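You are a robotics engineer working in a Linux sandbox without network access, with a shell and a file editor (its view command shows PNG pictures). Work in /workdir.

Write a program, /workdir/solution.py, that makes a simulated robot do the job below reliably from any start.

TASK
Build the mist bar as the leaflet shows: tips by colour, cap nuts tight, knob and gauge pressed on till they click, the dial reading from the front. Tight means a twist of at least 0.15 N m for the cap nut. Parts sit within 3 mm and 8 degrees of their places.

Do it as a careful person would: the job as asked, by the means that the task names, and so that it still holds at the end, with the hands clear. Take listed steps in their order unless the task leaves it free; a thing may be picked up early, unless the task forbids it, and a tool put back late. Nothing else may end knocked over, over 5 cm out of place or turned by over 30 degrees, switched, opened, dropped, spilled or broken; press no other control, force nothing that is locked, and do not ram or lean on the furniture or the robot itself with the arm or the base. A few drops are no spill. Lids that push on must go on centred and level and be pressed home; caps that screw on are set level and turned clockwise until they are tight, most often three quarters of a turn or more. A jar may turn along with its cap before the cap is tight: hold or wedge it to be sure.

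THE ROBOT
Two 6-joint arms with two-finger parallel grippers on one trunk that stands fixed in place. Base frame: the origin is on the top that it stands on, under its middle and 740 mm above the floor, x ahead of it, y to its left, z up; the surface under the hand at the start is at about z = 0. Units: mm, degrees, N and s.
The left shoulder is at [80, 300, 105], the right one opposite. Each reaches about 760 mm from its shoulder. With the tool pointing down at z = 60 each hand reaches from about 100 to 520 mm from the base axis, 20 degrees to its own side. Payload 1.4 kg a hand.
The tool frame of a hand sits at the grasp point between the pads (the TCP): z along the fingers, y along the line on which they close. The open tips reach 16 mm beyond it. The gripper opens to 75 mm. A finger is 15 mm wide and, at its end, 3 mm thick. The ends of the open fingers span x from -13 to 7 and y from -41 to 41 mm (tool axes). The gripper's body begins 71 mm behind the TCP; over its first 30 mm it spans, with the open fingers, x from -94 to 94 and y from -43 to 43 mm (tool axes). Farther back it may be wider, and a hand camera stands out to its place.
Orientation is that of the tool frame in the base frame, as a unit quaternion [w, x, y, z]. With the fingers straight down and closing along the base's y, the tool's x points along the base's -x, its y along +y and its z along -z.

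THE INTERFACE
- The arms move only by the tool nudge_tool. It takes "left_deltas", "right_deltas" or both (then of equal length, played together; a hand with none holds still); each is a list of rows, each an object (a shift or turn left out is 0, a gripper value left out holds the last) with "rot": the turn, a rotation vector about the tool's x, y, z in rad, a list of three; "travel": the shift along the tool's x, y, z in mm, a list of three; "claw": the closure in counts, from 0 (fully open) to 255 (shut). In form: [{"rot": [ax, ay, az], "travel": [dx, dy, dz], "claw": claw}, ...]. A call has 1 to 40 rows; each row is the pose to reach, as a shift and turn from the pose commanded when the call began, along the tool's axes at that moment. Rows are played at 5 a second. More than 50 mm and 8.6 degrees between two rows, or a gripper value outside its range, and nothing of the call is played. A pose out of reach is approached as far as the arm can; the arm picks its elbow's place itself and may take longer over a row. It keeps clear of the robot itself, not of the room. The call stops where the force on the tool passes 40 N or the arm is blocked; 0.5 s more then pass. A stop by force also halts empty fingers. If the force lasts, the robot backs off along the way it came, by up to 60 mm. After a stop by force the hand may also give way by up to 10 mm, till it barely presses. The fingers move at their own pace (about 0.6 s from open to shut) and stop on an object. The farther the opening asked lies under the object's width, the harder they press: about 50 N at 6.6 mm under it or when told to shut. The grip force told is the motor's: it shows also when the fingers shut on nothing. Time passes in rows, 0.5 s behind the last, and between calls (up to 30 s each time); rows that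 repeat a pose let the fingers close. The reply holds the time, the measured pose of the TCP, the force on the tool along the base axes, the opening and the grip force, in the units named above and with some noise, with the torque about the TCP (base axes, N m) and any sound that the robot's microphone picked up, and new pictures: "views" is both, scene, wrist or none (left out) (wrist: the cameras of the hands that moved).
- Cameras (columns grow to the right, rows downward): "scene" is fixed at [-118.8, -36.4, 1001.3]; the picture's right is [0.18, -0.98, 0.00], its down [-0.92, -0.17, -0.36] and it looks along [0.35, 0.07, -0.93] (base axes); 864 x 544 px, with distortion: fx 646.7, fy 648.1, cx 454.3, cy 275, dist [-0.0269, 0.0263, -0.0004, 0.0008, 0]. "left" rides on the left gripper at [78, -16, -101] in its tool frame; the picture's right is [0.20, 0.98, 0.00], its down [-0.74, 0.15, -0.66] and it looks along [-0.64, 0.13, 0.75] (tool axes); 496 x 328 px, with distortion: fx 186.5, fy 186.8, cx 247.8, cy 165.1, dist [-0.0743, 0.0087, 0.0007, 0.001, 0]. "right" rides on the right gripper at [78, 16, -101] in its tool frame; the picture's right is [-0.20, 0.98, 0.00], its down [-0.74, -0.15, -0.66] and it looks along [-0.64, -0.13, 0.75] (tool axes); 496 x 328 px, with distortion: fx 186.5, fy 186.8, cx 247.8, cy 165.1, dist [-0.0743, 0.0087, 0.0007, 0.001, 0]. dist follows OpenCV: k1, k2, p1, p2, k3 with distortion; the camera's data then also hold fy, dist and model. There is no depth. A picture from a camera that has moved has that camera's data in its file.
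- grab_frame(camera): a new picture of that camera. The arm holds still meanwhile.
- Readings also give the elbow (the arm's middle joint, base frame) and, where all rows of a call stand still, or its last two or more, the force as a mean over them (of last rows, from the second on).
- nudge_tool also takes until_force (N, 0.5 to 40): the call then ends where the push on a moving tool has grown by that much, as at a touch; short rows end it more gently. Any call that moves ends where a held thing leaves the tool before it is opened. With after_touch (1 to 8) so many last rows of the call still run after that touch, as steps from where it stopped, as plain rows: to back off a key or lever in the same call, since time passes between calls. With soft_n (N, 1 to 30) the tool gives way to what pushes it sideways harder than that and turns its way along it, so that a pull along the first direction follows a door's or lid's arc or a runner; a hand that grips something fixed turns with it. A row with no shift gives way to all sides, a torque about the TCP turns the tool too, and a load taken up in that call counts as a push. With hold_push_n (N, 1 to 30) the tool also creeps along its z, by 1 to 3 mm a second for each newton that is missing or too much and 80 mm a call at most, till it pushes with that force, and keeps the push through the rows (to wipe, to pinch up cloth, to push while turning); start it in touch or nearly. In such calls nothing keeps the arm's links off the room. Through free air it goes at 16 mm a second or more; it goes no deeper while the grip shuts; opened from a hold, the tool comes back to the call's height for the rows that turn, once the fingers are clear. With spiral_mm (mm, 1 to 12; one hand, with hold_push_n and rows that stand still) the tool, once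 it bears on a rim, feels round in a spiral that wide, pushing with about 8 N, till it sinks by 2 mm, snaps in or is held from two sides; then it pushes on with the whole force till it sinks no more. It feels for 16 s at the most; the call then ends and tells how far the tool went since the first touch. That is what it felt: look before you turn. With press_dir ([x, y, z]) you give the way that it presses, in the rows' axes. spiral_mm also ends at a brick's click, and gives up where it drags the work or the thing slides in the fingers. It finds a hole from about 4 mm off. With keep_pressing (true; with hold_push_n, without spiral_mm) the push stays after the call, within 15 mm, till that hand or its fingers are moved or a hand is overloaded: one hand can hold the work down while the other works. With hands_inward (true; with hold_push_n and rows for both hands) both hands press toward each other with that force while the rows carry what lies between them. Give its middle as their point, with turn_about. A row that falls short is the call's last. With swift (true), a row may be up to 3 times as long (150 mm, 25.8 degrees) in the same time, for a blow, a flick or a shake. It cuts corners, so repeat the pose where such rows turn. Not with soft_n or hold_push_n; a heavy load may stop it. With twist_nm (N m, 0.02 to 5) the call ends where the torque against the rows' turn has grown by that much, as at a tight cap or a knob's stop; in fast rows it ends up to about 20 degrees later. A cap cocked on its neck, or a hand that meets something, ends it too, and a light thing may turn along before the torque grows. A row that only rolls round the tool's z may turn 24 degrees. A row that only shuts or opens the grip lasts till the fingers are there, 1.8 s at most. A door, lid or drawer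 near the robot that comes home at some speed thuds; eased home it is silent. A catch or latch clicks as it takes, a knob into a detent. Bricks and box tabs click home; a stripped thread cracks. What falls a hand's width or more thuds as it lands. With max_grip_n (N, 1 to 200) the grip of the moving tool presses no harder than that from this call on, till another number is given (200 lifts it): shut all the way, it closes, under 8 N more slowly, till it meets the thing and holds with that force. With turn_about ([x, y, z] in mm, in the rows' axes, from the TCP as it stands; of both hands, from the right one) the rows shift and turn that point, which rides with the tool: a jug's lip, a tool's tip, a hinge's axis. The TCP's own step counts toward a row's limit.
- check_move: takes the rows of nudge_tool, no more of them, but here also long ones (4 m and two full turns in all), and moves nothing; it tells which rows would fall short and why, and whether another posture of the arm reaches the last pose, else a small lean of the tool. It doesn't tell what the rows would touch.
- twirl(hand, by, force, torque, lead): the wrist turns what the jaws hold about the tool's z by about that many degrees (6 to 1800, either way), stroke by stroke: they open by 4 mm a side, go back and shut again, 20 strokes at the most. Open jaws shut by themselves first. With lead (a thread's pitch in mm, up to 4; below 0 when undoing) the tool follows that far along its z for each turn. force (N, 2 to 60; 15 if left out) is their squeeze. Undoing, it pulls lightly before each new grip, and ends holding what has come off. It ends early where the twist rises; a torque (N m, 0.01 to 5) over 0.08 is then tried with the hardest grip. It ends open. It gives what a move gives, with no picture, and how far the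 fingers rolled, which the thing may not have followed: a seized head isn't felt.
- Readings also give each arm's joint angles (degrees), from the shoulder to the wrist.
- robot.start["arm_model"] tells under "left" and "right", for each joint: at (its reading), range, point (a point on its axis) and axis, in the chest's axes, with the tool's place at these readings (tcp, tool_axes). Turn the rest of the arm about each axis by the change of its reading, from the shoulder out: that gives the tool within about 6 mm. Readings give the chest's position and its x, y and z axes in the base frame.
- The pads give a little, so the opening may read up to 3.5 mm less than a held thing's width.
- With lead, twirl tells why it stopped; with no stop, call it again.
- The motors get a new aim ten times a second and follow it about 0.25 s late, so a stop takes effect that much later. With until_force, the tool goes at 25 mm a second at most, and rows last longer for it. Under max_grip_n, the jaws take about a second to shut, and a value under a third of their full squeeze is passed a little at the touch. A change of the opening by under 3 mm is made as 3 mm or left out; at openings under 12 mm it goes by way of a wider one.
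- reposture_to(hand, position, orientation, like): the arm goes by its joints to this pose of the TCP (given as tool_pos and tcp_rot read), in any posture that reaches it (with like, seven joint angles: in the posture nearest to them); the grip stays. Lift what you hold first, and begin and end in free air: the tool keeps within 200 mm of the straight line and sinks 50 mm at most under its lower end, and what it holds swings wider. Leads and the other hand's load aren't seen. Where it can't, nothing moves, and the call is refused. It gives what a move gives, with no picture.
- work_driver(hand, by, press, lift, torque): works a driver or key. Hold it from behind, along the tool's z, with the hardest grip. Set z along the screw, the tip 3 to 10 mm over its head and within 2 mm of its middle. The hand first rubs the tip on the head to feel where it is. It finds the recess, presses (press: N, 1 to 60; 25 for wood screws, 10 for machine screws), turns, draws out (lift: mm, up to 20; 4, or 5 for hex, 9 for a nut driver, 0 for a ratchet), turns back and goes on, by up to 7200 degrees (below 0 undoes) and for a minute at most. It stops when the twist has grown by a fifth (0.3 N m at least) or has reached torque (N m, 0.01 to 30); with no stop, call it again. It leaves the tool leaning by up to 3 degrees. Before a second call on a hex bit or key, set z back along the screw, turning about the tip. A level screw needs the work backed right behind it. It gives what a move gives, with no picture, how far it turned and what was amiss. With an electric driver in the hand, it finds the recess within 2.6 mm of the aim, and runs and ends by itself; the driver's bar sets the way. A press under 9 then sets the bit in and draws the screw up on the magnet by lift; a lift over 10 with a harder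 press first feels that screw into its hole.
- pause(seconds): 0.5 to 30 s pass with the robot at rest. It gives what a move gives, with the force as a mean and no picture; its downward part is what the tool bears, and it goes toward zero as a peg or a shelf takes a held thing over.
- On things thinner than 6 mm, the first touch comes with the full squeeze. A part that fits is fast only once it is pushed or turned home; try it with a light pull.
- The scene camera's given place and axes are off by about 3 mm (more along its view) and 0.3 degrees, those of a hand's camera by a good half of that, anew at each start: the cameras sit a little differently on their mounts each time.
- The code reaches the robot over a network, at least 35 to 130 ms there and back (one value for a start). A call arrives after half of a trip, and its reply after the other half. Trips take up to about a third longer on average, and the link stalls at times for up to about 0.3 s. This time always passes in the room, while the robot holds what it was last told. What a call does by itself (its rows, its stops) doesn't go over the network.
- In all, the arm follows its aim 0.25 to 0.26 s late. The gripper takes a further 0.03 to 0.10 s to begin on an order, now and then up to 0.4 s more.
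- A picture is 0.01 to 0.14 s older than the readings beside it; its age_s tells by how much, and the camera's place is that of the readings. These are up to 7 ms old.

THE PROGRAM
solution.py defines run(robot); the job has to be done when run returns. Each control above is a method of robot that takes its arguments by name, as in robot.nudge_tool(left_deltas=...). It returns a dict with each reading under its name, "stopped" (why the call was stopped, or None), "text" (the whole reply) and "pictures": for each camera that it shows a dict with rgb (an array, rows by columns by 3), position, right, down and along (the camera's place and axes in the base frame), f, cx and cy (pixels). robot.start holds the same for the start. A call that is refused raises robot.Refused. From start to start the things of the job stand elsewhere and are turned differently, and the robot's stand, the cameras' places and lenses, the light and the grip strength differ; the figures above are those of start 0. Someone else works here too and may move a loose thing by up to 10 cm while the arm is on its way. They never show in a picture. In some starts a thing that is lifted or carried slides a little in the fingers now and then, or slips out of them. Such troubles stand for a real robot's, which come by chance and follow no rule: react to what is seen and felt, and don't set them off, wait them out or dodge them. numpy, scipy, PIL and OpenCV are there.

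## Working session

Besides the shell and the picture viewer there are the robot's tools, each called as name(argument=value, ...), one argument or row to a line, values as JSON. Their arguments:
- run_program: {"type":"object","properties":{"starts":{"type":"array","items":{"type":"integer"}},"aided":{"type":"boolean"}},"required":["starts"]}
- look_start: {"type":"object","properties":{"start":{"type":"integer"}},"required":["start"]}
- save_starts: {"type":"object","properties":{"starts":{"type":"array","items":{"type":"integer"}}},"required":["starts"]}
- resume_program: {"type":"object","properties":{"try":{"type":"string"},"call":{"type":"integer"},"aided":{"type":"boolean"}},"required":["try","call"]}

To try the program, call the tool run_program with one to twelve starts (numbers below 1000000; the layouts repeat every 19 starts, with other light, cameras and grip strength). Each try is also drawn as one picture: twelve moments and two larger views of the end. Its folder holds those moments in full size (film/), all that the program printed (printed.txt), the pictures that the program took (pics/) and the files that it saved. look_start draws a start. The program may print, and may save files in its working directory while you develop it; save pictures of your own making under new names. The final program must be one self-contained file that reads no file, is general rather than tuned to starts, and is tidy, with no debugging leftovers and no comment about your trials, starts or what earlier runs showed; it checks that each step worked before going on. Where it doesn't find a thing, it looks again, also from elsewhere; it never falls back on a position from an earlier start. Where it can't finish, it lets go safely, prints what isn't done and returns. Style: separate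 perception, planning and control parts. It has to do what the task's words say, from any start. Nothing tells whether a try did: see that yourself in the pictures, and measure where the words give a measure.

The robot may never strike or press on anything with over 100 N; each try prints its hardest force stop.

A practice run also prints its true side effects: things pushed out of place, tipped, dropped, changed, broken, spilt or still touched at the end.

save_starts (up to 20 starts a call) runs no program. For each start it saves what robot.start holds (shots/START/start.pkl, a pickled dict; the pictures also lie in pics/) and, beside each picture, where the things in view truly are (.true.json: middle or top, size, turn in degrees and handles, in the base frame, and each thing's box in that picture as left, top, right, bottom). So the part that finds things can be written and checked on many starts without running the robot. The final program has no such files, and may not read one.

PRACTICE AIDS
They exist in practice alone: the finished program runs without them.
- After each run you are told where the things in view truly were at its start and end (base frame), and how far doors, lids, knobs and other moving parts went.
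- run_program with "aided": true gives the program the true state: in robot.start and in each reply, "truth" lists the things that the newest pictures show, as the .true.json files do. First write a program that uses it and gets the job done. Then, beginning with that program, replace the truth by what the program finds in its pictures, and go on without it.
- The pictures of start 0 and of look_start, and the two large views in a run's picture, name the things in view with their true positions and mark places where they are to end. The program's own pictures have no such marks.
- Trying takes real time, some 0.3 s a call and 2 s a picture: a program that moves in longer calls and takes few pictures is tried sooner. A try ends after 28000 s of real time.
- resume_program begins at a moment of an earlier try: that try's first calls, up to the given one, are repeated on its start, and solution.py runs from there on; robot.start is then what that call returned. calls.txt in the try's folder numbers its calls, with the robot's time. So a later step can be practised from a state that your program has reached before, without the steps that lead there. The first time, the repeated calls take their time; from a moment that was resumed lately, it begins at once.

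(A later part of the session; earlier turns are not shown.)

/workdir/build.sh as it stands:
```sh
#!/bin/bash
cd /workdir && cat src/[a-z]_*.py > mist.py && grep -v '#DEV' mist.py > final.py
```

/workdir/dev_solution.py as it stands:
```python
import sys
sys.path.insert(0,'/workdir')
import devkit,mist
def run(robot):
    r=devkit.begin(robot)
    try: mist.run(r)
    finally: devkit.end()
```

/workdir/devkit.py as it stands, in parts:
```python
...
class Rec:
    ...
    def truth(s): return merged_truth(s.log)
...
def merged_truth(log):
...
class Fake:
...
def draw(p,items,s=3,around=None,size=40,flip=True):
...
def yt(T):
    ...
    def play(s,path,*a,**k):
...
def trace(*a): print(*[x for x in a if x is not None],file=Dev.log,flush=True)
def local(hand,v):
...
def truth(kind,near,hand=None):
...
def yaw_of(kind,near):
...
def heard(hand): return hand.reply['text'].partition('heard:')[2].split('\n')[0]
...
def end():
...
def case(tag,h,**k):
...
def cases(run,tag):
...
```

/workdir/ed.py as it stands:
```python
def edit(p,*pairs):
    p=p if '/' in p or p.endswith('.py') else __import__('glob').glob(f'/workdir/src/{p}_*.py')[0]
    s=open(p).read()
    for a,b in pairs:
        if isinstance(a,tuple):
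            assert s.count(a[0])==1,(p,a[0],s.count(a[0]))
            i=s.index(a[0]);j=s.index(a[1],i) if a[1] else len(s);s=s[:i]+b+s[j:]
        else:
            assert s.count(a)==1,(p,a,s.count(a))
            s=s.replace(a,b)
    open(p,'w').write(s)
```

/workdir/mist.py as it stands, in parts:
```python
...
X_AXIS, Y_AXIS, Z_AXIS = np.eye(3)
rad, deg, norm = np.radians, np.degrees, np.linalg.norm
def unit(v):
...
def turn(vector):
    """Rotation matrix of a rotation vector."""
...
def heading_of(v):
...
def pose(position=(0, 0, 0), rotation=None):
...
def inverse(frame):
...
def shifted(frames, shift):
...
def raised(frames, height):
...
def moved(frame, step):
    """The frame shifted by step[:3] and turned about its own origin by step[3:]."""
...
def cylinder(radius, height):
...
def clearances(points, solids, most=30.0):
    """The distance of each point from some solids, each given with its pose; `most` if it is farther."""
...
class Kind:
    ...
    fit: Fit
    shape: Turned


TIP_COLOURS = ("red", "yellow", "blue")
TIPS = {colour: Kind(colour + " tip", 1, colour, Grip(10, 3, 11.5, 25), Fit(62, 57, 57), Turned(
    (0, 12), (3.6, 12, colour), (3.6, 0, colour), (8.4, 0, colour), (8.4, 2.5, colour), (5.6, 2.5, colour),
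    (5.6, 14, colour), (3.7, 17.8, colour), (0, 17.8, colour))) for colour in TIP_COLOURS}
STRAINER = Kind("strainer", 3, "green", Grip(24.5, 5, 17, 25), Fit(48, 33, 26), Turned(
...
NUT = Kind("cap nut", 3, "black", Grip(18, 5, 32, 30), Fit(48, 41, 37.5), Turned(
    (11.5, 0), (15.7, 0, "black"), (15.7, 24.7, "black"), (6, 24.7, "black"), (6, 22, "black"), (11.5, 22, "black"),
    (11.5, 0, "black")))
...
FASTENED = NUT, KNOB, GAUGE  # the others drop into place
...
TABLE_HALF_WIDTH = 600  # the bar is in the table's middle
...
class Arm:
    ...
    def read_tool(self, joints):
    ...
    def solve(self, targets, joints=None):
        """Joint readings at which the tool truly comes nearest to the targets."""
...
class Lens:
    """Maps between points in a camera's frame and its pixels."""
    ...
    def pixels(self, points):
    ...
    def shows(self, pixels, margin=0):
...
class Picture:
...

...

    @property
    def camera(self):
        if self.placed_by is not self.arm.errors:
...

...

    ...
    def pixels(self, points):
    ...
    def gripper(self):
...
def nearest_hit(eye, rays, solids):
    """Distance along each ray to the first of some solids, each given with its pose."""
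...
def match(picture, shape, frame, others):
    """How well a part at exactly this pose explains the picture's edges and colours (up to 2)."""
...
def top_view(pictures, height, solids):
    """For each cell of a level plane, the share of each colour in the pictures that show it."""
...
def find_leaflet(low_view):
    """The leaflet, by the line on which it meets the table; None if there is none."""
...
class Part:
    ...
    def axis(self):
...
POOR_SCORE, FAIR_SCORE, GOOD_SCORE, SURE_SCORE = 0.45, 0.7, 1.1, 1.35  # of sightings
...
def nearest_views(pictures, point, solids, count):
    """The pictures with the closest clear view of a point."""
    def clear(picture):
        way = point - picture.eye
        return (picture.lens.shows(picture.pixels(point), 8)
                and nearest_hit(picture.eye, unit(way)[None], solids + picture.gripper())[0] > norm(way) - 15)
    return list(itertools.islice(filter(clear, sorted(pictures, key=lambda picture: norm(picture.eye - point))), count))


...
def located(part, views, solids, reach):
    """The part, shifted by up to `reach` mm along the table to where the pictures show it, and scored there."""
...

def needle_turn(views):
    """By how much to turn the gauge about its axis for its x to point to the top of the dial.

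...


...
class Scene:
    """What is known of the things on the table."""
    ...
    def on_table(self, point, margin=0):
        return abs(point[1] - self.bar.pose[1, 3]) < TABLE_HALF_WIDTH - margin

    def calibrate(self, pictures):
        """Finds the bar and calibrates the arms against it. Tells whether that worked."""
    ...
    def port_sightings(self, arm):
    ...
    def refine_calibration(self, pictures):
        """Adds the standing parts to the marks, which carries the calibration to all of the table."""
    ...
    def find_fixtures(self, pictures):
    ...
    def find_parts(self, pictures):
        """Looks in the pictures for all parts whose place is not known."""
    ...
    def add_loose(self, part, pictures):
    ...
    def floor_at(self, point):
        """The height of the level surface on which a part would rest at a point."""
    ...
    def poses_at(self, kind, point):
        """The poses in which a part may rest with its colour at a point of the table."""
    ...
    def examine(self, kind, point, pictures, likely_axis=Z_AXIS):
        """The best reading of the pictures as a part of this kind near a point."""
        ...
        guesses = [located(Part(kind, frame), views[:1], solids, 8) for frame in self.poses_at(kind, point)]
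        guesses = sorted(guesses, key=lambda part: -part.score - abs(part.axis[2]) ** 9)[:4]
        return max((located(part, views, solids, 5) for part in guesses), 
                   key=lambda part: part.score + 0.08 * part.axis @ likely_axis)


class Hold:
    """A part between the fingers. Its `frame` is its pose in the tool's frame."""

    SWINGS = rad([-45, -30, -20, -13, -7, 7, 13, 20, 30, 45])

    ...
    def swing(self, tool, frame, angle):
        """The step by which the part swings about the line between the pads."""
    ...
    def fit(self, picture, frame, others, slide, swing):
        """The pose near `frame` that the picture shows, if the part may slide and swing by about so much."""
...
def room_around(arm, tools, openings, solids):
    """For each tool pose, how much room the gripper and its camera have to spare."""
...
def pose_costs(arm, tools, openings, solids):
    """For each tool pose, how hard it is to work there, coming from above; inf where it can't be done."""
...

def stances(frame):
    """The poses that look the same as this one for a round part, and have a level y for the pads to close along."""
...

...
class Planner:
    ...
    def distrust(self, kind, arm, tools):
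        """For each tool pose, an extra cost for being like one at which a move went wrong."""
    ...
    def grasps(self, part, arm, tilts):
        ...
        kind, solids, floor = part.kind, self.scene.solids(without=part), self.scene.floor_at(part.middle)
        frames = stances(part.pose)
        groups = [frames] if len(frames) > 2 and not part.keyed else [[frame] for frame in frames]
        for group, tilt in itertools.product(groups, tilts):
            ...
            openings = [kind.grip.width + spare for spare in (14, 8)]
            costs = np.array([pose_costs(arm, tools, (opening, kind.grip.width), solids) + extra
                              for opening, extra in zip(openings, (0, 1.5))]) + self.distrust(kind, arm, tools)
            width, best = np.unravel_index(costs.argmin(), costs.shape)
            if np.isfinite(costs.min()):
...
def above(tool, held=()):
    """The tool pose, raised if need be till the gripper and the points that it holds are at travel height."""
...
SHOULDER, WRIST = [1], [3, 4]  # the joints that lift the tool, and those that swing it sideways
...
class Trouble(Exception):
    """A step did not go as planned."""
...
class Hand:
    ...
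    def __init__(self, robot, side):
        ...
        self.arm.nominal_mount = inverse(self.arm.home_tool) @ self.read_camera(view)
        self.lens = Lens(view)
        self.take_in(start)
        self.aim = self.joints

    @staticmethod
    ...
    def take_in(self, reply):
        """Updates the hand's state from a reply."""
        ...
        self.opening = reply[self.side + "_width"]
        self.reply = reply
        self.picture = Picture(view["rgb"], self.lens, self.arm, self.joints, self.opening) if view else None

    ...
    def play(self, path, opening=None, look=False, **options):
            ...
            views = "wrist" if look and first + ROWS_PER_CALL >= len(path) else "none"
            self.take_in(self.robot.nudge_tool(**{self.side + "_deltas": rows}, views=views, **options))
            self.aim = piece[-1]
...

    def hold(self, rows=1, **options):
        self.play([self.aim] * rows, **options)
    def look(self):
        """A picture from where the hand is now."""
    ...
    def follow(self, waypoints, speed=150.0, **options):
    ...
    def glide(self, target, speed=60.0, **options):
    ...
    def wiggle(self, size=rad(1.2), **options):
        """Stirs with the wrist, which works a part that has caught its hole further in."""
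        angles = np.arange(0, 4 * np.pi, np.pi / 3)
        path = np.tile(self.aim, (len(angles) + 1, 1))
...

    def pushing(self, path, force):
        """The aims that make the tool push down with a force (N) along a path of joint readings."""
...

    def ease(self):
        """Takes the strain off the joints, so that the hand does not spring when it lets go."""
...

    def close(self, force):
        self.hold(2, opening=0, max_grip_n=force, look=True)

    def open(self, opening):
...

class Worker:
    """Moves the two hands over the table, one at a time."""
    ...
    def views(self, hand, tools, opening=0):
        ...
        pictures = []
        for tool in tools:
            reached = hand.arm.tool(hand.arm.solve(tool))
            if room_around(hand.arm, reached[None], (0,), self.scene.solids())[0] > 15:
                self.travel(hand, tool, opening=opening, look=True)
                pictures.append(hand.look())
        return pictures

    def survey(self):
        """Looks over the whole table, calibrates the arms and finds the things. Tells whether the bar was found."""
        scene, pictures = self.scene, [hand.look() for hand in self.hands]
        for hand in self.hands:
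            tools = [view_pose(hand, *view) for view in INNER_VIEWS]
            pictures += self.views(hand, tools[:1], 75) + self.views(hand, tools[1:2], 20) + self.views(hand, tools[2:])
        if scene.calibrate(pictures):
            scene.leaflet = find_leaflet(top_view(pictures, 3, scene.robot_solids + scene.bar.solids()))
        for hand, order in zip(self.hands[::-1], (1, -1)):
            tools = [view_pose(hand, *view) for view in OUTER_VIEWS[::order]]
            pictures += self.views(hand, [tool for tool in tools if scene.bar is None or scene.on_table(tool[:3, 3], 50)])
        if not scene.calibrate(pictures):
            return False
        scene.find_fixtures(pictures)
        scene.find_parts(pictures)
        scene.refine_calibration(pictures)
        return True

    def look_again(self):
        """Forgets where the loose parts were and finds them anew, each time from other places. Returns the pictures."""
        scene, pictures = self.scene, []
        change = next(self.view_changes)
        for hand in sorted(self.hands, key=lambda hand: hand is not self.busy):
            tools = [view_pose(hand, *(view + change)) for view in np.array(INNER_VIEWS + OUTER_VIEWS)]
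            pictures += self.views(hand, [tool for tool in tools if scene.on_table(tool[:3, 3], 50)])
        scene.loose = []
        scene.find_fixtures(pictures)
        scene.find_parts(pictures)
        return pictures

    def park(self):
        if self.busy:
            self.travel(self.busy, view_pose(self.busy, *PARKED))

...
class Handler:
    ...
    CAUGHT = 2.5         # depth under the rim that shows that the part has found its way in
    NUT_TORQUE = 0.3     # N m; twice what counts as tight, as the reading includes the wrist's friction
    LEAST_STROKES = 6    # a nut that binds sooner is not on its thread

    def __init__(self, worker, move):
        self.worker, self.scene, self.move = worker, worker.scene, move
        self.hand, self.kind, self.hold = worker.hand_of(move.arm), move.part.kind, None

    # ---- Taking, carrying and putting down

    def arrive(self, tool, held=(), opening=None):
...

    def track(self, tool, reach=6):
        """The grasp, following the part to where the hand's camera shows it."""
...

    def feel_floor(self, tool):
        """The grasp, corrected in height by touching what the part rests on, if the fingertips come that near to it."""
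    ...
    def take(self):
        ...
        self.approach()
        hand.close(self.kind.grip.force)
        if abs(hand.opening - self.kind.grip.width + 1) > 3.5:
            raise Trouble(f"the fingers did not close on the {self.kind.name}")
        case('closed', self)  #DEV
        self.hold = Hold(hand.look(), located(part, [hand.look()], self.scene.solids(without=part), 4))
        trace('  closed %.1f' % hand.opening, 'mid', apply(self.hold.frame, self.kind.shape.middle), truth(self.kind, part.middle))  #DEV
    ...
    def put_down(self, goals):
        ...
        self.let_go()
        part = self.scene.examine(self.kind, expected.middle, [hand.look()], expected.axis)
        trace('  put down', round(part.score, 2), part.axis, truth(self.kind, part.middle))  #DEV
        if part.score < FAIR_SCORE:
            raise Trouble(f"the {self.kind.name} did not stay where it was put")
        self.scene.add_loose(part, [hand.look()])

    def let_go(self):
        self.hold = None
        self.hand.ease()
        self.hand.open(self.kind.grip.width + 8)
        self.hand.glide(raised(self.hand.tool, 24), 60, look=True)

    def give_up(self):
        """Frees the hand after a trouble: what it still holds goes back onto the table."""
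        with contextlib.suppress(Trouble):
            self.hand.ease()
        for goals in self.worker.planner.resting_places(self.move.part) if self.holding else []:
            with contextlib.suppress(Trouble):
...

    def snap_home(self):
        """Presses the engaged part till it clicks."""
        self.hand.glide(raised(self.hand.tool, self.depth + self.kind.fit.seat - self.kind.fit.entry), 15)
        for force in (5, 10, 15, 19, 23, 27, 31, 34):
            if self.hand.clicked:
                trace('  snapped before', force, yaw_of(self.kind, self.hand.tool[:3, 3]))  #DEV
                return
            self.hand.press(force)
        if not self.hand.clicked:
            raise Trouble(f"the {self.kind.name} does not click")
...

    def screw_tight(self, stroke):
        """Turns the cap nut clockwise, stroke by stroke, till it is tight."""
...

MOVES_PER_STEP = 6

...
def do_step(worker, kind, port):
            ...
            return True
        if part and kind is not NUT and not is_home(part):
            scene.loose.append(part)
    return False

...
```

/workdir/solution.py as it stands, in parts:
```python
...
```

```bash
cd /workdir; grep -h STOP runs/026*/log.txt | cut -c1-110 | sed 's/[0-9.]\+/N/g' | sort | uniq -c; cat > e1.py <<'E'
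from ed import edit
edit('b',
('''    shape: Turned


TIP_COLOURS''','''    shape: Turned
    flange: Turned = None  # what stands out beyond the grip, and is in the way of the fingers


TIP_COLOURS'''),
('''(0, 17.8, colour))) for colour in TIP_COLOURS}''','''(0, 17.8, colour)), cylinder(8.4, 2.5)) for colour in TIP_COLOURS}'''))
edit('e',
('''    """The pictures with the closest clear view of a point."""
    def clear(picture):
        way = point - picture.eye
        return (picture.lens.shows(picture.pixels(point), 8)
''','''    """The pictures with the closest clear view down on a point."""
    def clear(picture):
        way = point - picture.eye
        return (unit(way)[2] < -np.sin(rad(22)) and picture.lens.shows(picture.pixels(point), 8)
'''),
(('''        guesses = sorted(guesses, key=lambda part: -part.score - abs(part.axis[2]) ** 9)[:4]''','''class Hold:'''),
'''        guesses = sorted(guesses, key=lambda part: -part.score - abs(part.axis[2]) ** 9)[:4]
        parts = [located(part, views, solids, 5) for part in guesses]
        best = max(parts, key=lambda part: part.score)
        if best.score > FAIR_SCORE and abs(best.axis[2]) < 0.9:
            parts += [located(part, views, solids, 3) for part in look_alikes(best)]
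        return max(parts, key=lambda part: part.score + 0.08 * part.axis @ likely_axis)


'''),
('''def needle_turn(views):''','''def look_alikes(part):
    """The poses that a lying part is easily mistaken for: shifted along its length, or turned end for end."""
    along = unit(part.axis * (1, 1, 0)) * part.kind.shape.bound
    return [Part(part.kind, pose(part.middle + share * along, turn(yaw * Z_AXIS)) @ shifted(part.pose, -part.middle))
            for yaw in (0, np.pi) for share in (-0.6, -0.3, 0, 0.3, 0.6)]


def needle_turn(views):'''),
)
edit('f',
('''def stances(frame):''','''def view_costs(arm, tools, point, solids):
    """For each tool pose, a cost for not seeing a point from there, and for not seeing it from higher up."""
    ways = (np.concatenate([tools, raised(tools, 70)]) @ arm.nominal_mount)[:, :3, 3] - point
    solids = [solid for solid in solids if clearances(point[None], [solid])[0] > 3]
    return 2.0 * (nearest_hit(point, unit(ways), solids) < norm(ways, axis=1)).reshape(2, -1).sum(0)


def stances(frame):'''),
('''        frames = stances(part.pose)
        groups''','''        frames, flange = stances(part.pose), [(kind.flange, part.pose)] if kind.flange else []
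        groups'''),
('''            costs = np.array([pose_costs(arm, tools, (opening, kind.grip.width), solids) + extra
                              for opening, extra in zip(openings, (0, 1.5))]) + self.distrust(kind, arm, tools)
''','''            costs = np.array([pose_costs(arm, tools, (opening, kind.grip.width), solids + flange) + extra
                              for opening, extra in zip(openings, (0, 1.5))])
            costs += view_costs(arm, tools, part.middle, solids) + self.distrust(kind, arm, tools)
'''))
edit('g',
('''        self.lens = Lens(view)
''','''        self.lens, self.clicks = Lens(view), 0
'''),
('''        self.reply = reply
''','''        self.clicks += any(sound in reply["text"].partition("heard:")[2] for sound in ("snap", "click"))
        self.reply = reply
'''),
('''    @property
    def tool(self):''','''    def send(self, control, **arguments):
        try:
            self.take_in(control(**arguments))
        except self.robot.Refused as refusal:
            raise Trouble(f"the robot refused a move ({refusal})") from refusal

    @property
    def tool(self):'''),
('''self.take_in(self.robot.nudge_tool(**{self.side + "_deltas": rows}, views=views, **options))''','''self.send(self.robot.nudge_tool, **{self.side + "_deltas": rows}, views=views, **options)'''),
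(('''        self.aim = self.joints
        reading = self.arm''','''    def hold('''),'''        joints = self.joints
        reading = self.arm.read_tool(joints)
        self.send(self.robot.reposture_to, hand=self.side, like=self.reply[self.side + "_joint angles"],
                  position=reading[:3, 3].tolist(),
                  orientation=np.roll(Rotation.from_matrix(reading[:3, :3]).as_quat(), 1).tolist())
        self.aim = joints

'''),
(('''        angles = np.arange(0, 4 * np.pi, np.pi / 3)''','''    def pushing('''),'''        angles = np.arange(0, 5 * np.pi + 0.1, np.pi / 3)
        sizes = size * np.minimum(1, (angles[-1] - angles) / (2 * np.pi))
        path = np.tile(self.aim, (len(angles), 1))
        path[:, WRIST] += sizes[:, None] * np.c_[np.cos(angles), np.sin(angles)]
        self.play(list(path), **options)

'''),
(('''    @property
    def clicked(self):''','''    def ease(self):'''),''),
('''    def close(self, force):
        self.hold(2, opening=0, max_grip_n=force, look=True)
''','''    def close(self, force, look=False):
        """Shuts the fingers with the strain taken off, as that shakes the joints free to follow their aim."""
        self.play([self.joints] * 2, opening=0, max_grip_n=force, look=look)
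'''))
edit('h',
(('''        for tool in tools:
            reached''','''    def park(self):'''),'''        for tool in tools:
            reached = hand.arm.tool(hand.arm.solve(tool))
            if self.scene.on_table(tool[:3, 3], 50) and room_around(hand.arm, reached[None], (0,), self.scene.solids())[0] > 15:
                with contextlib.suppress(Trouble):
                    self.travel(hand, tool, opening=opening, look=True)
                    pictures.append(hand.look())
        return pictures

    def survey(self):
        """Looks over the whole table, calibrates the arms and finds the things. Tells whether the bar was found."""
        scene, pictures = self.scene, [hand.look() for hand in self.hands]
        for change in itertools.islice(self.view_changes, len(VIEW_CHANGES)):
            for hand in self.hands:
                tools = view_poses(hand, INNER_VIEWS, change)
                pictures += self.views(hand, tools[:1], 75) + self.views(hand, tools[1:2], 20) + self.views(hand, tools[2:])
            if scene.calibrate(pictures):
                scene.leaflet = find_leaflet(top_view(pictures, 3, scene.robot_solids + scene.bar.solids()))
            for hand, order in zip(self.hands[::-1], (1, -1)):
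                pictures += self.views(hand, view_poses(hand, OUTER_VIEWS[::order], change))
            if scene.calibrate(pictures) and min(scene.port_sightings(hand.arm) for hand in self.hands) >= 8:
                trace('sightings', [scene.port_sightings(hand.arm) for hand in self.hands], 'bar yaw %.1f' % deg(heading_of(scene.bar.pose[:, 0])))  #DEV
                scene.find_fixtures(pictures)
                scene.find_parts(pictures)
                scene.refine_calibration(pictures)
                return True
        return False

    def look_again(self):
        """Forgets where the loose parts were and finds them anew, each time from other places. Returns the pictures."""
        scene, pictures = self.scene, []
        change = next(self.view_changes)
        for hand in sorted(self.hands, key=lambda hand: hand is not self.busy):
            pictures += self.views(hand, view_poses(hand, INNER_VIEWS + OUTER_VIEWS, change))
        scene.loose = []
        scene.find_fixtures(pictures)
        scene.find_parts(pictures)
        return pictures

'''),
('''        if self.busy:
            self.travel(self.busy, view_pose(self.busy, *PARKED))''','''        with contextlib.suppress(Trouble):
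            if self.busy:
                self.travel(self.busy, view_pose(self.busy, *PARKED))'''),
('''class Worker:''','''def view_poses(hand, views, change):
    return [view_pose(hand, *view) for view in np.add(views, change)]


class Worker:'''))
edit('e',('''        return abs(point[1] - self.bar.pose[1, 3]) < TABLE_HALF_WIDTH - margin''','''        middle = self.bar.pose[1, 3] if self.bar else 0
        return abs(point[1] - middle) < TABLE_HALF_WIDTH - margin'''))
edit('i',
('''    NUT_TORQUE = 0.3     # N m; twice what counts as tight, as the reading includes the wrist's friction
''','''    NUT_TORQUE = 0.25    # N m; well over what counts as tight
'''),
('''move.part.kind, None

''','''move.part.kind, None
        self.view = None  # the last picture with a good view of the part where it lay

'''),
(('''    def track(self, tool, reach=6):''','''    def feel_floor('''),'''    def sighted(self, reach):
        """The part, where the newest good view of it shows it."""
        part, solids = self.move.part, self.scene.solids(without=self.move.part)
        if nearest_views([self.hand.look()], part.middle, solids, 1):
            self.view = self.hand.look()
        return located(part, [self.view], solids, reach) if self.view else part

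    def track(self, tool, reach=6):
        """The grasp, following the part to where the hand's camera shows it."""
        case('track', self)  #DEV
        part, seen = self.move.part, self.sighted(reach)
        trace('   track %.2f' % seen.score, local(self.hand, seen.middle - part.middle), truth(self.kind, seen.middle), None if self.view is self.hand.look() else 'old')  #DEV
        if seen.score < FAIR_SCORE:
            raise Trouble(f"the {self.kind.name} is not where it was")
        tool, part.pose = seen.pose @ inverse(part.pose) @ tool, seen.pose
        return tool

'''),
('''        hand.close(self.kind.grip.force)
''','''        hand.close(self.kind.grip.force, look=True)
'''),
('''Hold(hand.look(), located(part, [hand.look()], self.scene.solids(without=part), 4))''','''Hold(hand.look(), self.sighted(4))'''),
('''        part = self.scene.examine(self.kind, expected.middle, [hand.look()], expected.axis)
''','''        pictures = [hand.look()]
        hand.glide(above(hand.tool), 100, look=True)
        pictures.append(hand.look())
        part = self.scene.examine(self.kind, expected.middle, pictures, expected.axis)
'''),
('''self.scene.add_loose(part, [hand.look()])''','''self.scene.add_loose(part, pictures)'''),
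('''        self.hold = None
        self.hand.ease()
        self.hand.open(self.kind.grip.width + 8)
''','''        """Opens the fingers, at first just enough for the part to settle between them, and draws them off."""
        self.hold = None
        self.hand.ease()
        for spare in (1.5, 8):
            self.hand.open(self.kind.grip.width + spare)
'''),
('''    def snap_home(self):
        """Presses the engaged part till it clicks."""''','''    def snap_home(self, clicks):
        """Presses the engaged part till the hand has heard more than so many clicks."""'''),
('''            if self.hand.clicked:
                trace''','''            if self.hand.clicks > clicks:
                trace'''),
('''        if not self.hand.clicked:''','''        if self.hand.clicks == clicks:'''),
(('''    def screw_tight(self, stroke):''',None),'''    def binds_within(self, stroke, angle):
        """Turns the cap nut through one stroke. Tells whether it met the full torque within an angle."""
        try:
            self.hand.follow(self.hand.pushing(stroke[::-1], 2), twist_nm=self.NUT_TORQUE)
        except Stopped:
            trace('   turned %.0f' % deg(self.hand.joints[5] - stroke[-1, 5]), self.hand.reply[self.hand.side + '_ft_torque'][2], yaw_of(self.kind, self.move.goal[:3, 3]))  #DEV
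            return abs(self.hand.joints[5] - stroke[-1, 5]) < angle
        return False

    def screw_tight(self, stroke):
        """Turns the cap nut clockwise, stroke by stroke, till it binds and then hardly turns with a fresh grip."""
        hand, snug = self.hand, False
        for count in range(22):
            hand.ease()
            hand.open(self.kind.grip.width + 9)
            hand.follow(stroke if count else stroke[-1:])
            hand.close(45)
            was_snug, snug = snug, self.binds_within(stroke, rad(35) if snug else np.inf)
            if count < 1 or count > 10: trace('  stroke', count, hand.tool[:3, 3], yt(hand.tool), truth(self.kind, self.move.goal[:3, 3] + 12 * Z_AXIS, hand), yaw_of(self.kind, self.move.goal[:3, 3]), heard(hand))  #DEV
            if snug and was_snug:
                if count < self.LEAST_STROKES:
                    raise Trouble("the cap nut binds before it is home")
                return
        raise Trouble("the cap nut does not get tight")

    def install(self, port):
        """Puts the part in or on a port in the way that its kind takes."""
        clicks = self.hand.clicks
        if self.kind is NUT:
            self.screw_tight(self.set_on_thread(port))
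        elif not any(self.engage(port) for _ in range(2)):
            raise Trouble(f"the {self.kind.name} does not go in")
        elif self.kind in FASTENED:
            self.snap_home(clicks)
        else:
            self.sink()
        self.let_go()
'''))
edit('j',('MOVES_PER_STEP = 6','MOVES_PER_STEP = 10'),
('''        if part and kind is not NUT and not is_home(part):
            scene.loose.append(part)
''','''        if part and kind is NUT:
            return False
        if part:
            scene.loose.append(part)
'''))
E
python e1.py; ./build.sh; cat > z8.py <<'E'
# tips: swing hypotheses after lift
from devkit import *
for run in sys.argv[1:] if (sys:=__import__('sys')) else 0:
    for p,part,sc,t,n in cases(run,'slip'):
        if part.kind not in TIPS.values(): continue
        h=Hold.__new__(Hold);h.kind=part.kind;h.frame=n['frame'];tool=p.tool;oth=sc.solids()+p.gripper();sh=part.kind.shape
        def rd(a):
            f=moved(tool@h.frame,h.swing(tool,tool@h.frame,a));f=h.fit(p,f,oth,.7,.02 if a else 1e-4);return match(p,sh,f,oth)
        s=[rd(a) for a in (0,*Hold.SWINGS)];b=int(np.argmax(s[1:]))
        if s[1+b]>s[0]+.03 or (t and abs(t['tilt']-deg(np.arccos(part.axis[2])))>5): print(run,p.call,part.kind.name,'%.2f'%s[0],'%.2f'%s[1+b],'%.0f'%deg(Hold.SWINGS[b]),'true tilt',t and t['tilt'],'model %.0f'%deg(np.arccos(part.axis[2])))
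E
OMP_NUM_THREADS=1 python z8.py 026_start0 026_start4 026_start6 026_start7
```

```text
      4   STOP stopped in row N (left hand): the torque grew by the amount asked; the commanded pose is  N
     14   STOP stopped in row N (left hand): the torque grew by the amount asked; the commanded pose is n N
     15   STOP stopped in row N (right hand): the torque grew by the amount asked; the commanded pose is  N
026_start4 215 red tip 1.53 1.58 -7 true tilt 0 model 0
026_start4 219 red tip 1.50 1.53 7 true tilt 0 model 0
026_start4 271 blue tip 1.43 1.49 -7 true tilt 0 model 0
026_start6 293 red tip 1.15 1.36 -13 true tilt 3 model 1
026_start6 298 red tip 1.52 1.51 7 true tilt 12 model 0
026_start6 344 red tip 1.27 1.36 -30 true tilt 0 model 0
026_start6 348 red tip 1.09 1.18 -30 true tilt 2 model 1
026_start6 381 yellow tip 1.17 1.23 -7 true tilt 1 model 1
026_start6 405 blue tip 1.08 1.33 -30 true tilt 1 model 0
026_start6 410 blue tip 1.38 1.39 7 true tilt 27 model 3
026_start6 457 blue tip 1.29 1.33 -30 true tilt 1 model 0
026_start7 322 red tip 1.25 1.43 -13 true tilt 0 model 0
026_start7 423 red tip 1.00 1.16 20 true tilt 102 model 104
026_start7 575 yellow tip 1.23 1.27 -7 true tilt 0 model 0
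026_start7 608 blue tip 1.37 1.52 -7 true tilt 0 model 0
026_start7 612 blue tip 1.34 1.47 -7 true tilt 0 model 0
```

```bash
cd /workdir; python - <<'E'
from ed import edit
edit('e',('(0.2 if self.kind in TIPS.values() else 0.12)','(0.4 if self.kind in TIPS.values() else 0.12)'))
edit('i',('''        except Stopped:
            trace('   turned''','''        except Stopped as stop:
            if "torque" not in str(stop):
                raise
            trace('   turned'''))
E
./build.sh; export OMP_NUM_THREADS=1; (python u6.py 0 1 2 3 4 5 6 7 8 9 > tmp/a.txt 2>&1 &  python u6.py 10 11 12 13 14 15 16 17 18 > tmp/b.txt 2>&1; wait); cat tmp/a.txt tmp/b.txt | cut -c1-220
```

```text
0 20s [-0.96  1.03 -0.31] [0.41 0.91 0.24] strainer 0.99 (-1.4 3.7 -0.2) L83/83
1 20s [-1.56  0.18 -0.33] [0.53 1.03 0.25] strainer 1.40 (-2.4 -1.8 -0.6) | strainer 1.08 (-2.5 2.7 -0.6) | spool 1.08 (-2.1 0.8 -0.3)
2 18s [-1.26 -0.32 -0.33] [0.8  0.44 0.25] 
3 20s [-1.04  0.14 -0.33] [0.5  0.41 0.25] strainer 1.14 (-1.8 0.1 -0.6) | strainer 1.05 (-1.6 1.0 -0.6)
4 21s [-1.   -0.27 -0.32] [0.63 0.4  0.25] spool 1.24 (-2.8 -1.5 -0.1) L90/90
5 24s [-1.17 -1.39 -0.33] [1.21 0.49 0.25] cap nut 1.47 (-1.0 -2.1 -0.6) | strainer 1.16 (-3.2 -0.9 -0.6) | spool 1.09 (-3.7 -2.7 -0.2)
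6 28s [-0.66 -0.69 -0.32] [0.62 0.43 0.25] strainer 1.14 (-0.9 -1.3 -0.6) | spool 1.03 (-2.7 -0.8 -0.1) L90/90
7 21s [-0.91 -0.68 -0.33] [0.74 0.49 0.25] strainer 1.06 (-2.5 -0.2 -0.6)
8 18s [-1.57  0.48 -0.6 ] [0.5  0.9  0.97] yellow tip 1.40 (-0.5 -2.5 -4.1)
9 18s [-1.17  0.05 -0.33] [0.46 0.4  0.25] strainer 1.13 (-1.7 -0.6 -0.6)
10 20s [-1.52  0.28 -0.33] [0.3  0.49 0.25] strainer 1.13 (-1.8 -0.5 -0.6)
11 29s [-1.4   2.28 -0.6 ] [1.28 2.8  0.97] cap nut 1.42 (-0.1 2.0 -0.6) | cap nut 1.33 (-0.9 2.1 -0.6) | yellow tip 1.24 (-5.8 12.7 -4.1) | strainer 1.14 (-0.8 1.8 -0.6) | strainer 1.11 (-0.8 1.5 -0.6)
12 19s [-1.19  0.09 -0.33] [0.41 0.4  0.25] 
13 22s [-1.87 -0.2  -0.33] [0.8  0.63 0.25] gauge 1.77 (-3.2 0.3 -0.2) | spool 1.17 (-3.3 -0.4 -0.2)
14 25s [-0.55 -0.23 -0.33] [0.71 0.45 0.25] seal 1.15 (0.3 0.2 -0.1) | spool 1.10 (-2.7 -0.1 -0.2)
15 27s [-0.36 -0.59 -0.33] [0.43 0.34 0.25] 
16 20s [-1.1  -0.46 -0.33] [0.49 0.42 0.25] strainer 1.53 (-1.7 -0.5 -0.6) L0/2
17 20s [-1.15  0.7  -0.33] [0.74 0.42 0.25] 
18 25s [-1.31 -0.6  -0.33] [0.4  0.61 0.25] 
```

```bash
cd /workdir; export OMP_NUM_THREADS=1; (python y3.py 0 1 2 3 4 5 6 7 8 9 > tmp/a.txt 2>&1 &  python y3.py 10 11 12 13 14 15 16 17 18 > tmp/b.txt 2>&1; wait); cat tmp/a.txt tmp/b.txt | cut -c1-220
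```

```text
0 12s str1:2 str2:8 str3+:2 sea1:1 sea2:2 sea3:2 red1:9 yel2:4 blu3:6 cap1:1 cap2:1 cap3:1 spo0:2 kno0:0 gau4:0
1 10s str1:2 str2:3 str3:10 sea1:2 sea2:2 sea3:1 red1:6 yel2:3 blu3:6 cap1:1 cap2:1 cap3:0 spo0:2 kno0:1 gau4:0
2 10s str1:1 str2:1 str3:5 sea1:1 sea2:1 sea3:2 red1:10 yel2:6 blu3:6 cap1:0 cap2:0 cap3:1 spo0:1 kno0:0 gau4:0
3 9s str1:1 str2:1 str3:2 sea1:1 sea2:1 sea3:2 red1:5 yel2:5 blu3:4 cap1:0 cap2:0 cap3:1 spo0:2 kno0:1 gau4:0
4 18s str1:2 str2:3 str3:9 sea1:2 sea2:2 sea3:5 red1:6 yel2:4 blu3:5 cap1:1 cap2:1 cap3:0 spo0++:2 kno0:1 gau4:0
5 9s str1:2 str2:3 str3:6 sea1:2 sea2:3 sea3:4 red1:7 yel2:4 blu3:6 cap1:1 cap2:1 cap3:0 spo0:3 kno0:1 gau4:0
6 17s str1:1 str2:2 str3:3 sea1:1 sea2:2 sea3:2 red1+:3 yel2:3 blu3:6 cap1:0 cap2:1 cap3:1 spo0+:1 kno0:0 gau4:1
7 8s str1:2 str2:4 str3:11 sea1:2 sea2:2 sea3:5 red1:5 yel2:3 blu3:3 cap1:1 cap2:1 cap3:0 spo0:5 kno0:1 gau4:0
8 8s str1:2 str2:4 str3:10 sea1:1 sea2:1 sea3:2 red1:4 yel2:4 blu3:3 cap1:0 cap2:0 cap3:0 spo0:2 kno0:1 gau4:0
9 8s str1:1 str2:5 str3:10 sea1:1 sea2:1 sea3:1 red1:3 yel2:3 blu3:5 cap1:0 cap2:0 cap3:0 spo0:2 kno0:1 gau4:0
10 9s str1:1 str2:1 str3:1 sea1:1 sea2:1 sea3:1 red1:5 yel2:3 blu3:5 cap1:1 cap2:0 cap3:0 spo0:2 kno0:3 gau4:0
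11 12s str1:1 str2:1 str3:13 sea1:1 sea2:1 sea3:1 red1:5 NONE yellow tip blu3:4 cap1:0 cap2:0 cap3:0 spo0:1 kno0:0 gau4:0
12 11s str1:1 str2:2 str3:1 sea1:1 sea2:1 sea3:2 red1:7 yel2:6 blu3:6 cap1:0 cap2:1 cap3:1 spo0:1 kno0:1 gau4:0
13 9s str1:1 str2:1 str3:5 sea1:1 sea2:1 sea3:1 red1:5 yel2:5 blu3:5 cap1:0 cap2:0 cap3:0 spo0:3 kno0:2 gau4:0
14 10s str1:1 str2:2 str3:2 sea1:1 sea2:2 sea3:3 red1:9 yel2:6 blu3:4 cap1:0 cap2:1 cap3:1 spo0:2 kno0:0 gau4:1
15 10s str1:2 str2:2 str3:4 sea1:2 sea2:2 sea3:4 red1:8 yel2:3 blu3:5 cap1:1 cap2:1 cap3:0 spo0:1 kno0:0 gau4:0
16 10s str1:1 str2:2 str3:10 sea1:1 sea2:2 sea3:3 red1:7 yel2:3 blu3:4 cap1:0 cap2:1 cap3:0 spo0:5 kno0:0 gau4:0
17 8s str1:2 str2:1 str3:10 sea1:2 sea2:2 sea3:5 red1:5 yel2:4 blu3:5 cap1:1 cap2:1 cap3:0 spo0:5 kno0:1 gau4:0
18 9s str1:1 str2:1 str3:2 sea1:1 sea2:1 sea3:1 red1:3 yel2:5 blu3:5 cap1:0 cap2:0 cap3:0 spo0:1 kno0:1 gau4:0
```

```bash
cd /workdir; cat u3.py | head -20; cat > z9.py <<'E'
from u3 import *
mist.trace=lambda *a:None
ims=[]
for k in (8,11):
    log,hands,pics=L(k)
    sc=Scene([h.arm for h in hands.values()]);sc.calibrate(pics);sc.find_fixtures(pics);T=merged_truth(log)
    print([(t['name'],t['centre'],t['yaw']) for t in T if 'board' in t['name'] or 'tip' in t['name']]);print([(b.pose[:2,3],deg(heading_of(b.pose[:,0]))) for b in sc.boards])
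    old=Scene.examine
    def ex(s,kind,point,*a):
        r=old(s,kind,point,*a)
        if kind.colour=='yellow': print('  ',point,s.floor_at(point),r.middle,r.axis,round(r.score,2),[ (int(norm(p.eye-point)),int(deg(np.arcsin(unit(p.eye-point)[2])))) for p in nearest_views(pics,point,s.solids(),5)])
        return r
    Scene.examine=ex;sc.find_parts(pics);Scene.examine=old
    c=np.array([t for t in T if 'yellow' in t['name']][0]['centre']);P=[p for p in sc.loose if p.kind.colour=='yellow'][0]
    for p in sorted([p for p in pics if p.lens.shows(p.pixels(c),10)],key=lambda p:norm(p.eye-c))[:5]: ims.append(np.ascontiguousarray(draw(p,P.solids(),5,c,30)))
mont(ims,5,'tmp/m.png',s=1)
E
OMP_NUM_THREADS=1 python z9.py
```

```text
from u2 import *
BGR={'table':(70,110,60),'grey':(170,160,160),'white':(255,255,255),'black':(0,0,0),'steel':(110,100,100),'green':(0,255,0),'orange':(0,130,255),'red':(0,0,255),'blue':(255,60,0),'yellow':(0,255,255),'brass':(20,140,170)}
C=np.array([BGR[c] for c in COLOURS],'f4')
def tv_image(v): return (v@C+(1-v.sum(-1,keepdims=True))*np.array([120,0,120])).clip(0,255).astype('u1')[::-1,::-1]
if __name__=='__main__':
    ims=[]
    for k in sys.argv[1:]:
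        log,hands,pics=L(k);bar,*_=cal(pics)
        t=time.time()
        for h in(4,15,24): ims.append(tv_image(top_view(pics,h,bar.solids())))
        print(time.time()-t)
    mont(ims[0::3]+ims[1::3]+ims[2::3],len(ims)//3,'tmp/m.png')
[('red spray tip', [228.0, -423.0, 13.0], -100.0), ('yellow spray tip', [234.0, -297.0, 13.0], 76.0), ('blue spray tip', [227.0, -355.0, 13.0], -165.0), ('tip board', [269.0, -374.0, 7.0], -100.0), ('strainer board', [225.0, 98.0, 9.0], -95.0)]
[(array([224.,  98.]), np.float64(-96.00000000000001)), (array([ 266., -374.]), np.float64(-102.00000000000001))]
   [ 230. -296.   14.] 0.0 [ 230.73 -300.18    8.9 ] [0. 0. 1.] 1.4 [(226, 77), (293, 47), (300, 46), (418, 28)]
[('tip board', [126.0, 141.0, 7.0], -110.0), ('red spray tip', [77.0, 101.0, 13.0], -110.0), ('yellow spray tip', [115.0, 204.0, 13.0], -110.0), ('blue spray tip', [93.0, 140.0, 13.0], 11.0), ('strainer board', [271.0, 454.0, 9.0], -88.0)]
[(array([270., 454.]), np.float64(-88.00000000000001)), (array([126., 142.]), np.float64(-110.00000000000001))]
   [114. 204.  14.] 4.0 [112.03 204.18  12.9 ] [0. 0. 1.] 1.21 [(236, 70), (302, 48), (362, 36), (371, 33), (549, 23)]
   [280. -40.  24.] 0.0 [283.79 -38.99   8.9 ] [ 0.  0. -1.] 1.07 [(192, 74), (201, 66), (203, 72), (219, 73), (226, 64)]
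   [348. 232.  40.] 33.0 [349.52 228.48  41.9 ] [0. 0. 1.] 0.62 [(203, 78), (221, 62), (252, 51), (256, 48), (308, 39)]
   [348. 248.  40.] 33.0 [349.68 253.14  41.9 ] [0. 0. 1.] 0.65 [(203, 79), (218, 64), (253, 50), (256, 50), (265, 46)]
   [104. 232.   3.] 0.0 [109.22 216.69   8.9 ] [0. 0. 1.] 1.24 [(392, 34), (402, 32), (581, 23)]
```

View /workdir/tmp/m.png

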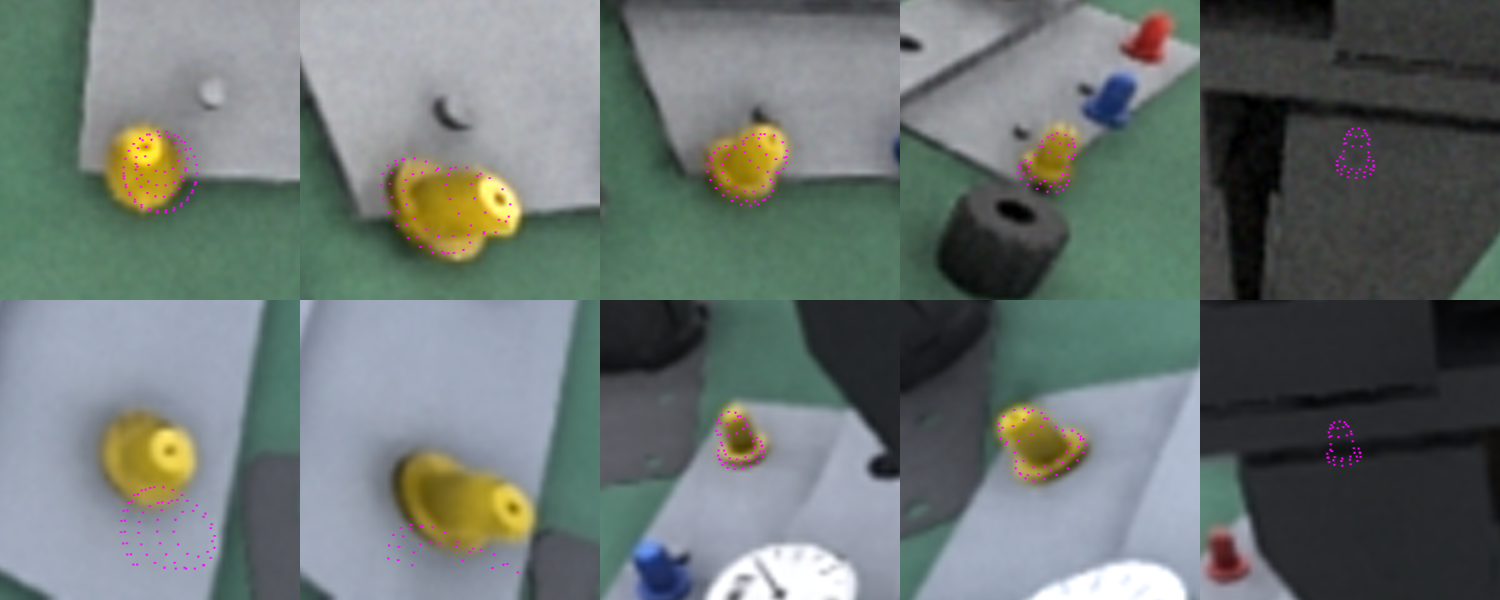

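```bash
cd /workdir; python - <<'E'
from ed import edit
edit('e',
('''        views = nearest_views(pictures, point, solids, 5)
        guesses = [located(Part(kind, frame), views[:1], solids, 8) for frame in self.poses_at(kind, point)]
''','''
        def checked(part, reach):
            return located(part, nearest_views(pictures, part.middle, solids, 5), solids, reach)

        views = nearest_views(pictures, point, solids, 1)
        guesses = [located(Part(kind, frame), views, solids, 8) for frame in self.poses_at(kind, point)]
'''),
('parts = [located(part, views, solids, 5) for part in guesses]','parts = [checked(part, 5) for part in guesses]'),
('parts += [located(part, views, solids, 3) for part in look_alikes(best)]','parts += [checked(part, 3) for part in look_alikes(best)]'),
('''        return max(0.0, 100 - nearest_hit(np.r_[point[:2], 100], -Z_AXIS[None], flats)[0])''',
'''        rays = unit(np.array([(x, y, -1000.0) for x in (-3, 3) for y in (-3, 3)]))  # a foot may overhang an edge
        return max(0.0, 1000 - nearest_hit(np.r_[point[:2], 1000], rays, flats).min())'''))
E
./build.sh; export OMP_NUM_THREADS=1; (python u6.py 0 1 2 3 4 5 6 7 8 9 > tmp/a.txt 2>&1 &  python u6.py 10 11 12 13 14 15 16 17 18 > tmp/b.txt 2>&1; wait); cat tmp/a.txt tmp/b.txt | cut -c1-170 | grep -n "MISS\|tip\|L[0-9]\|Error"; cp dev_solution.py solution.py
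```

```text
1:0 18s [-0.95  1.03 -0.31] [0.42 0.91 0.23] strainer 0.99 (-1.4 3.7 -0.2) L83/83
5:4 18s [-1.   -0.27 -0.32] [0.63 0.4  0.25] spool 1.24 (-2.8 -1.5 -0.1) L90/90
7:6 22s [-0.63 -0.73 -0.32] [0.52 0.47 0.25] spool 1.05 (-2.3 -1.5 -0.1) L90/90
17:16 19s [-1.09 -0.45 -0.33] [0.48 0.42 0.24] strainer 1.53 (-1.7 -0.4 -0.6) L0/2
```

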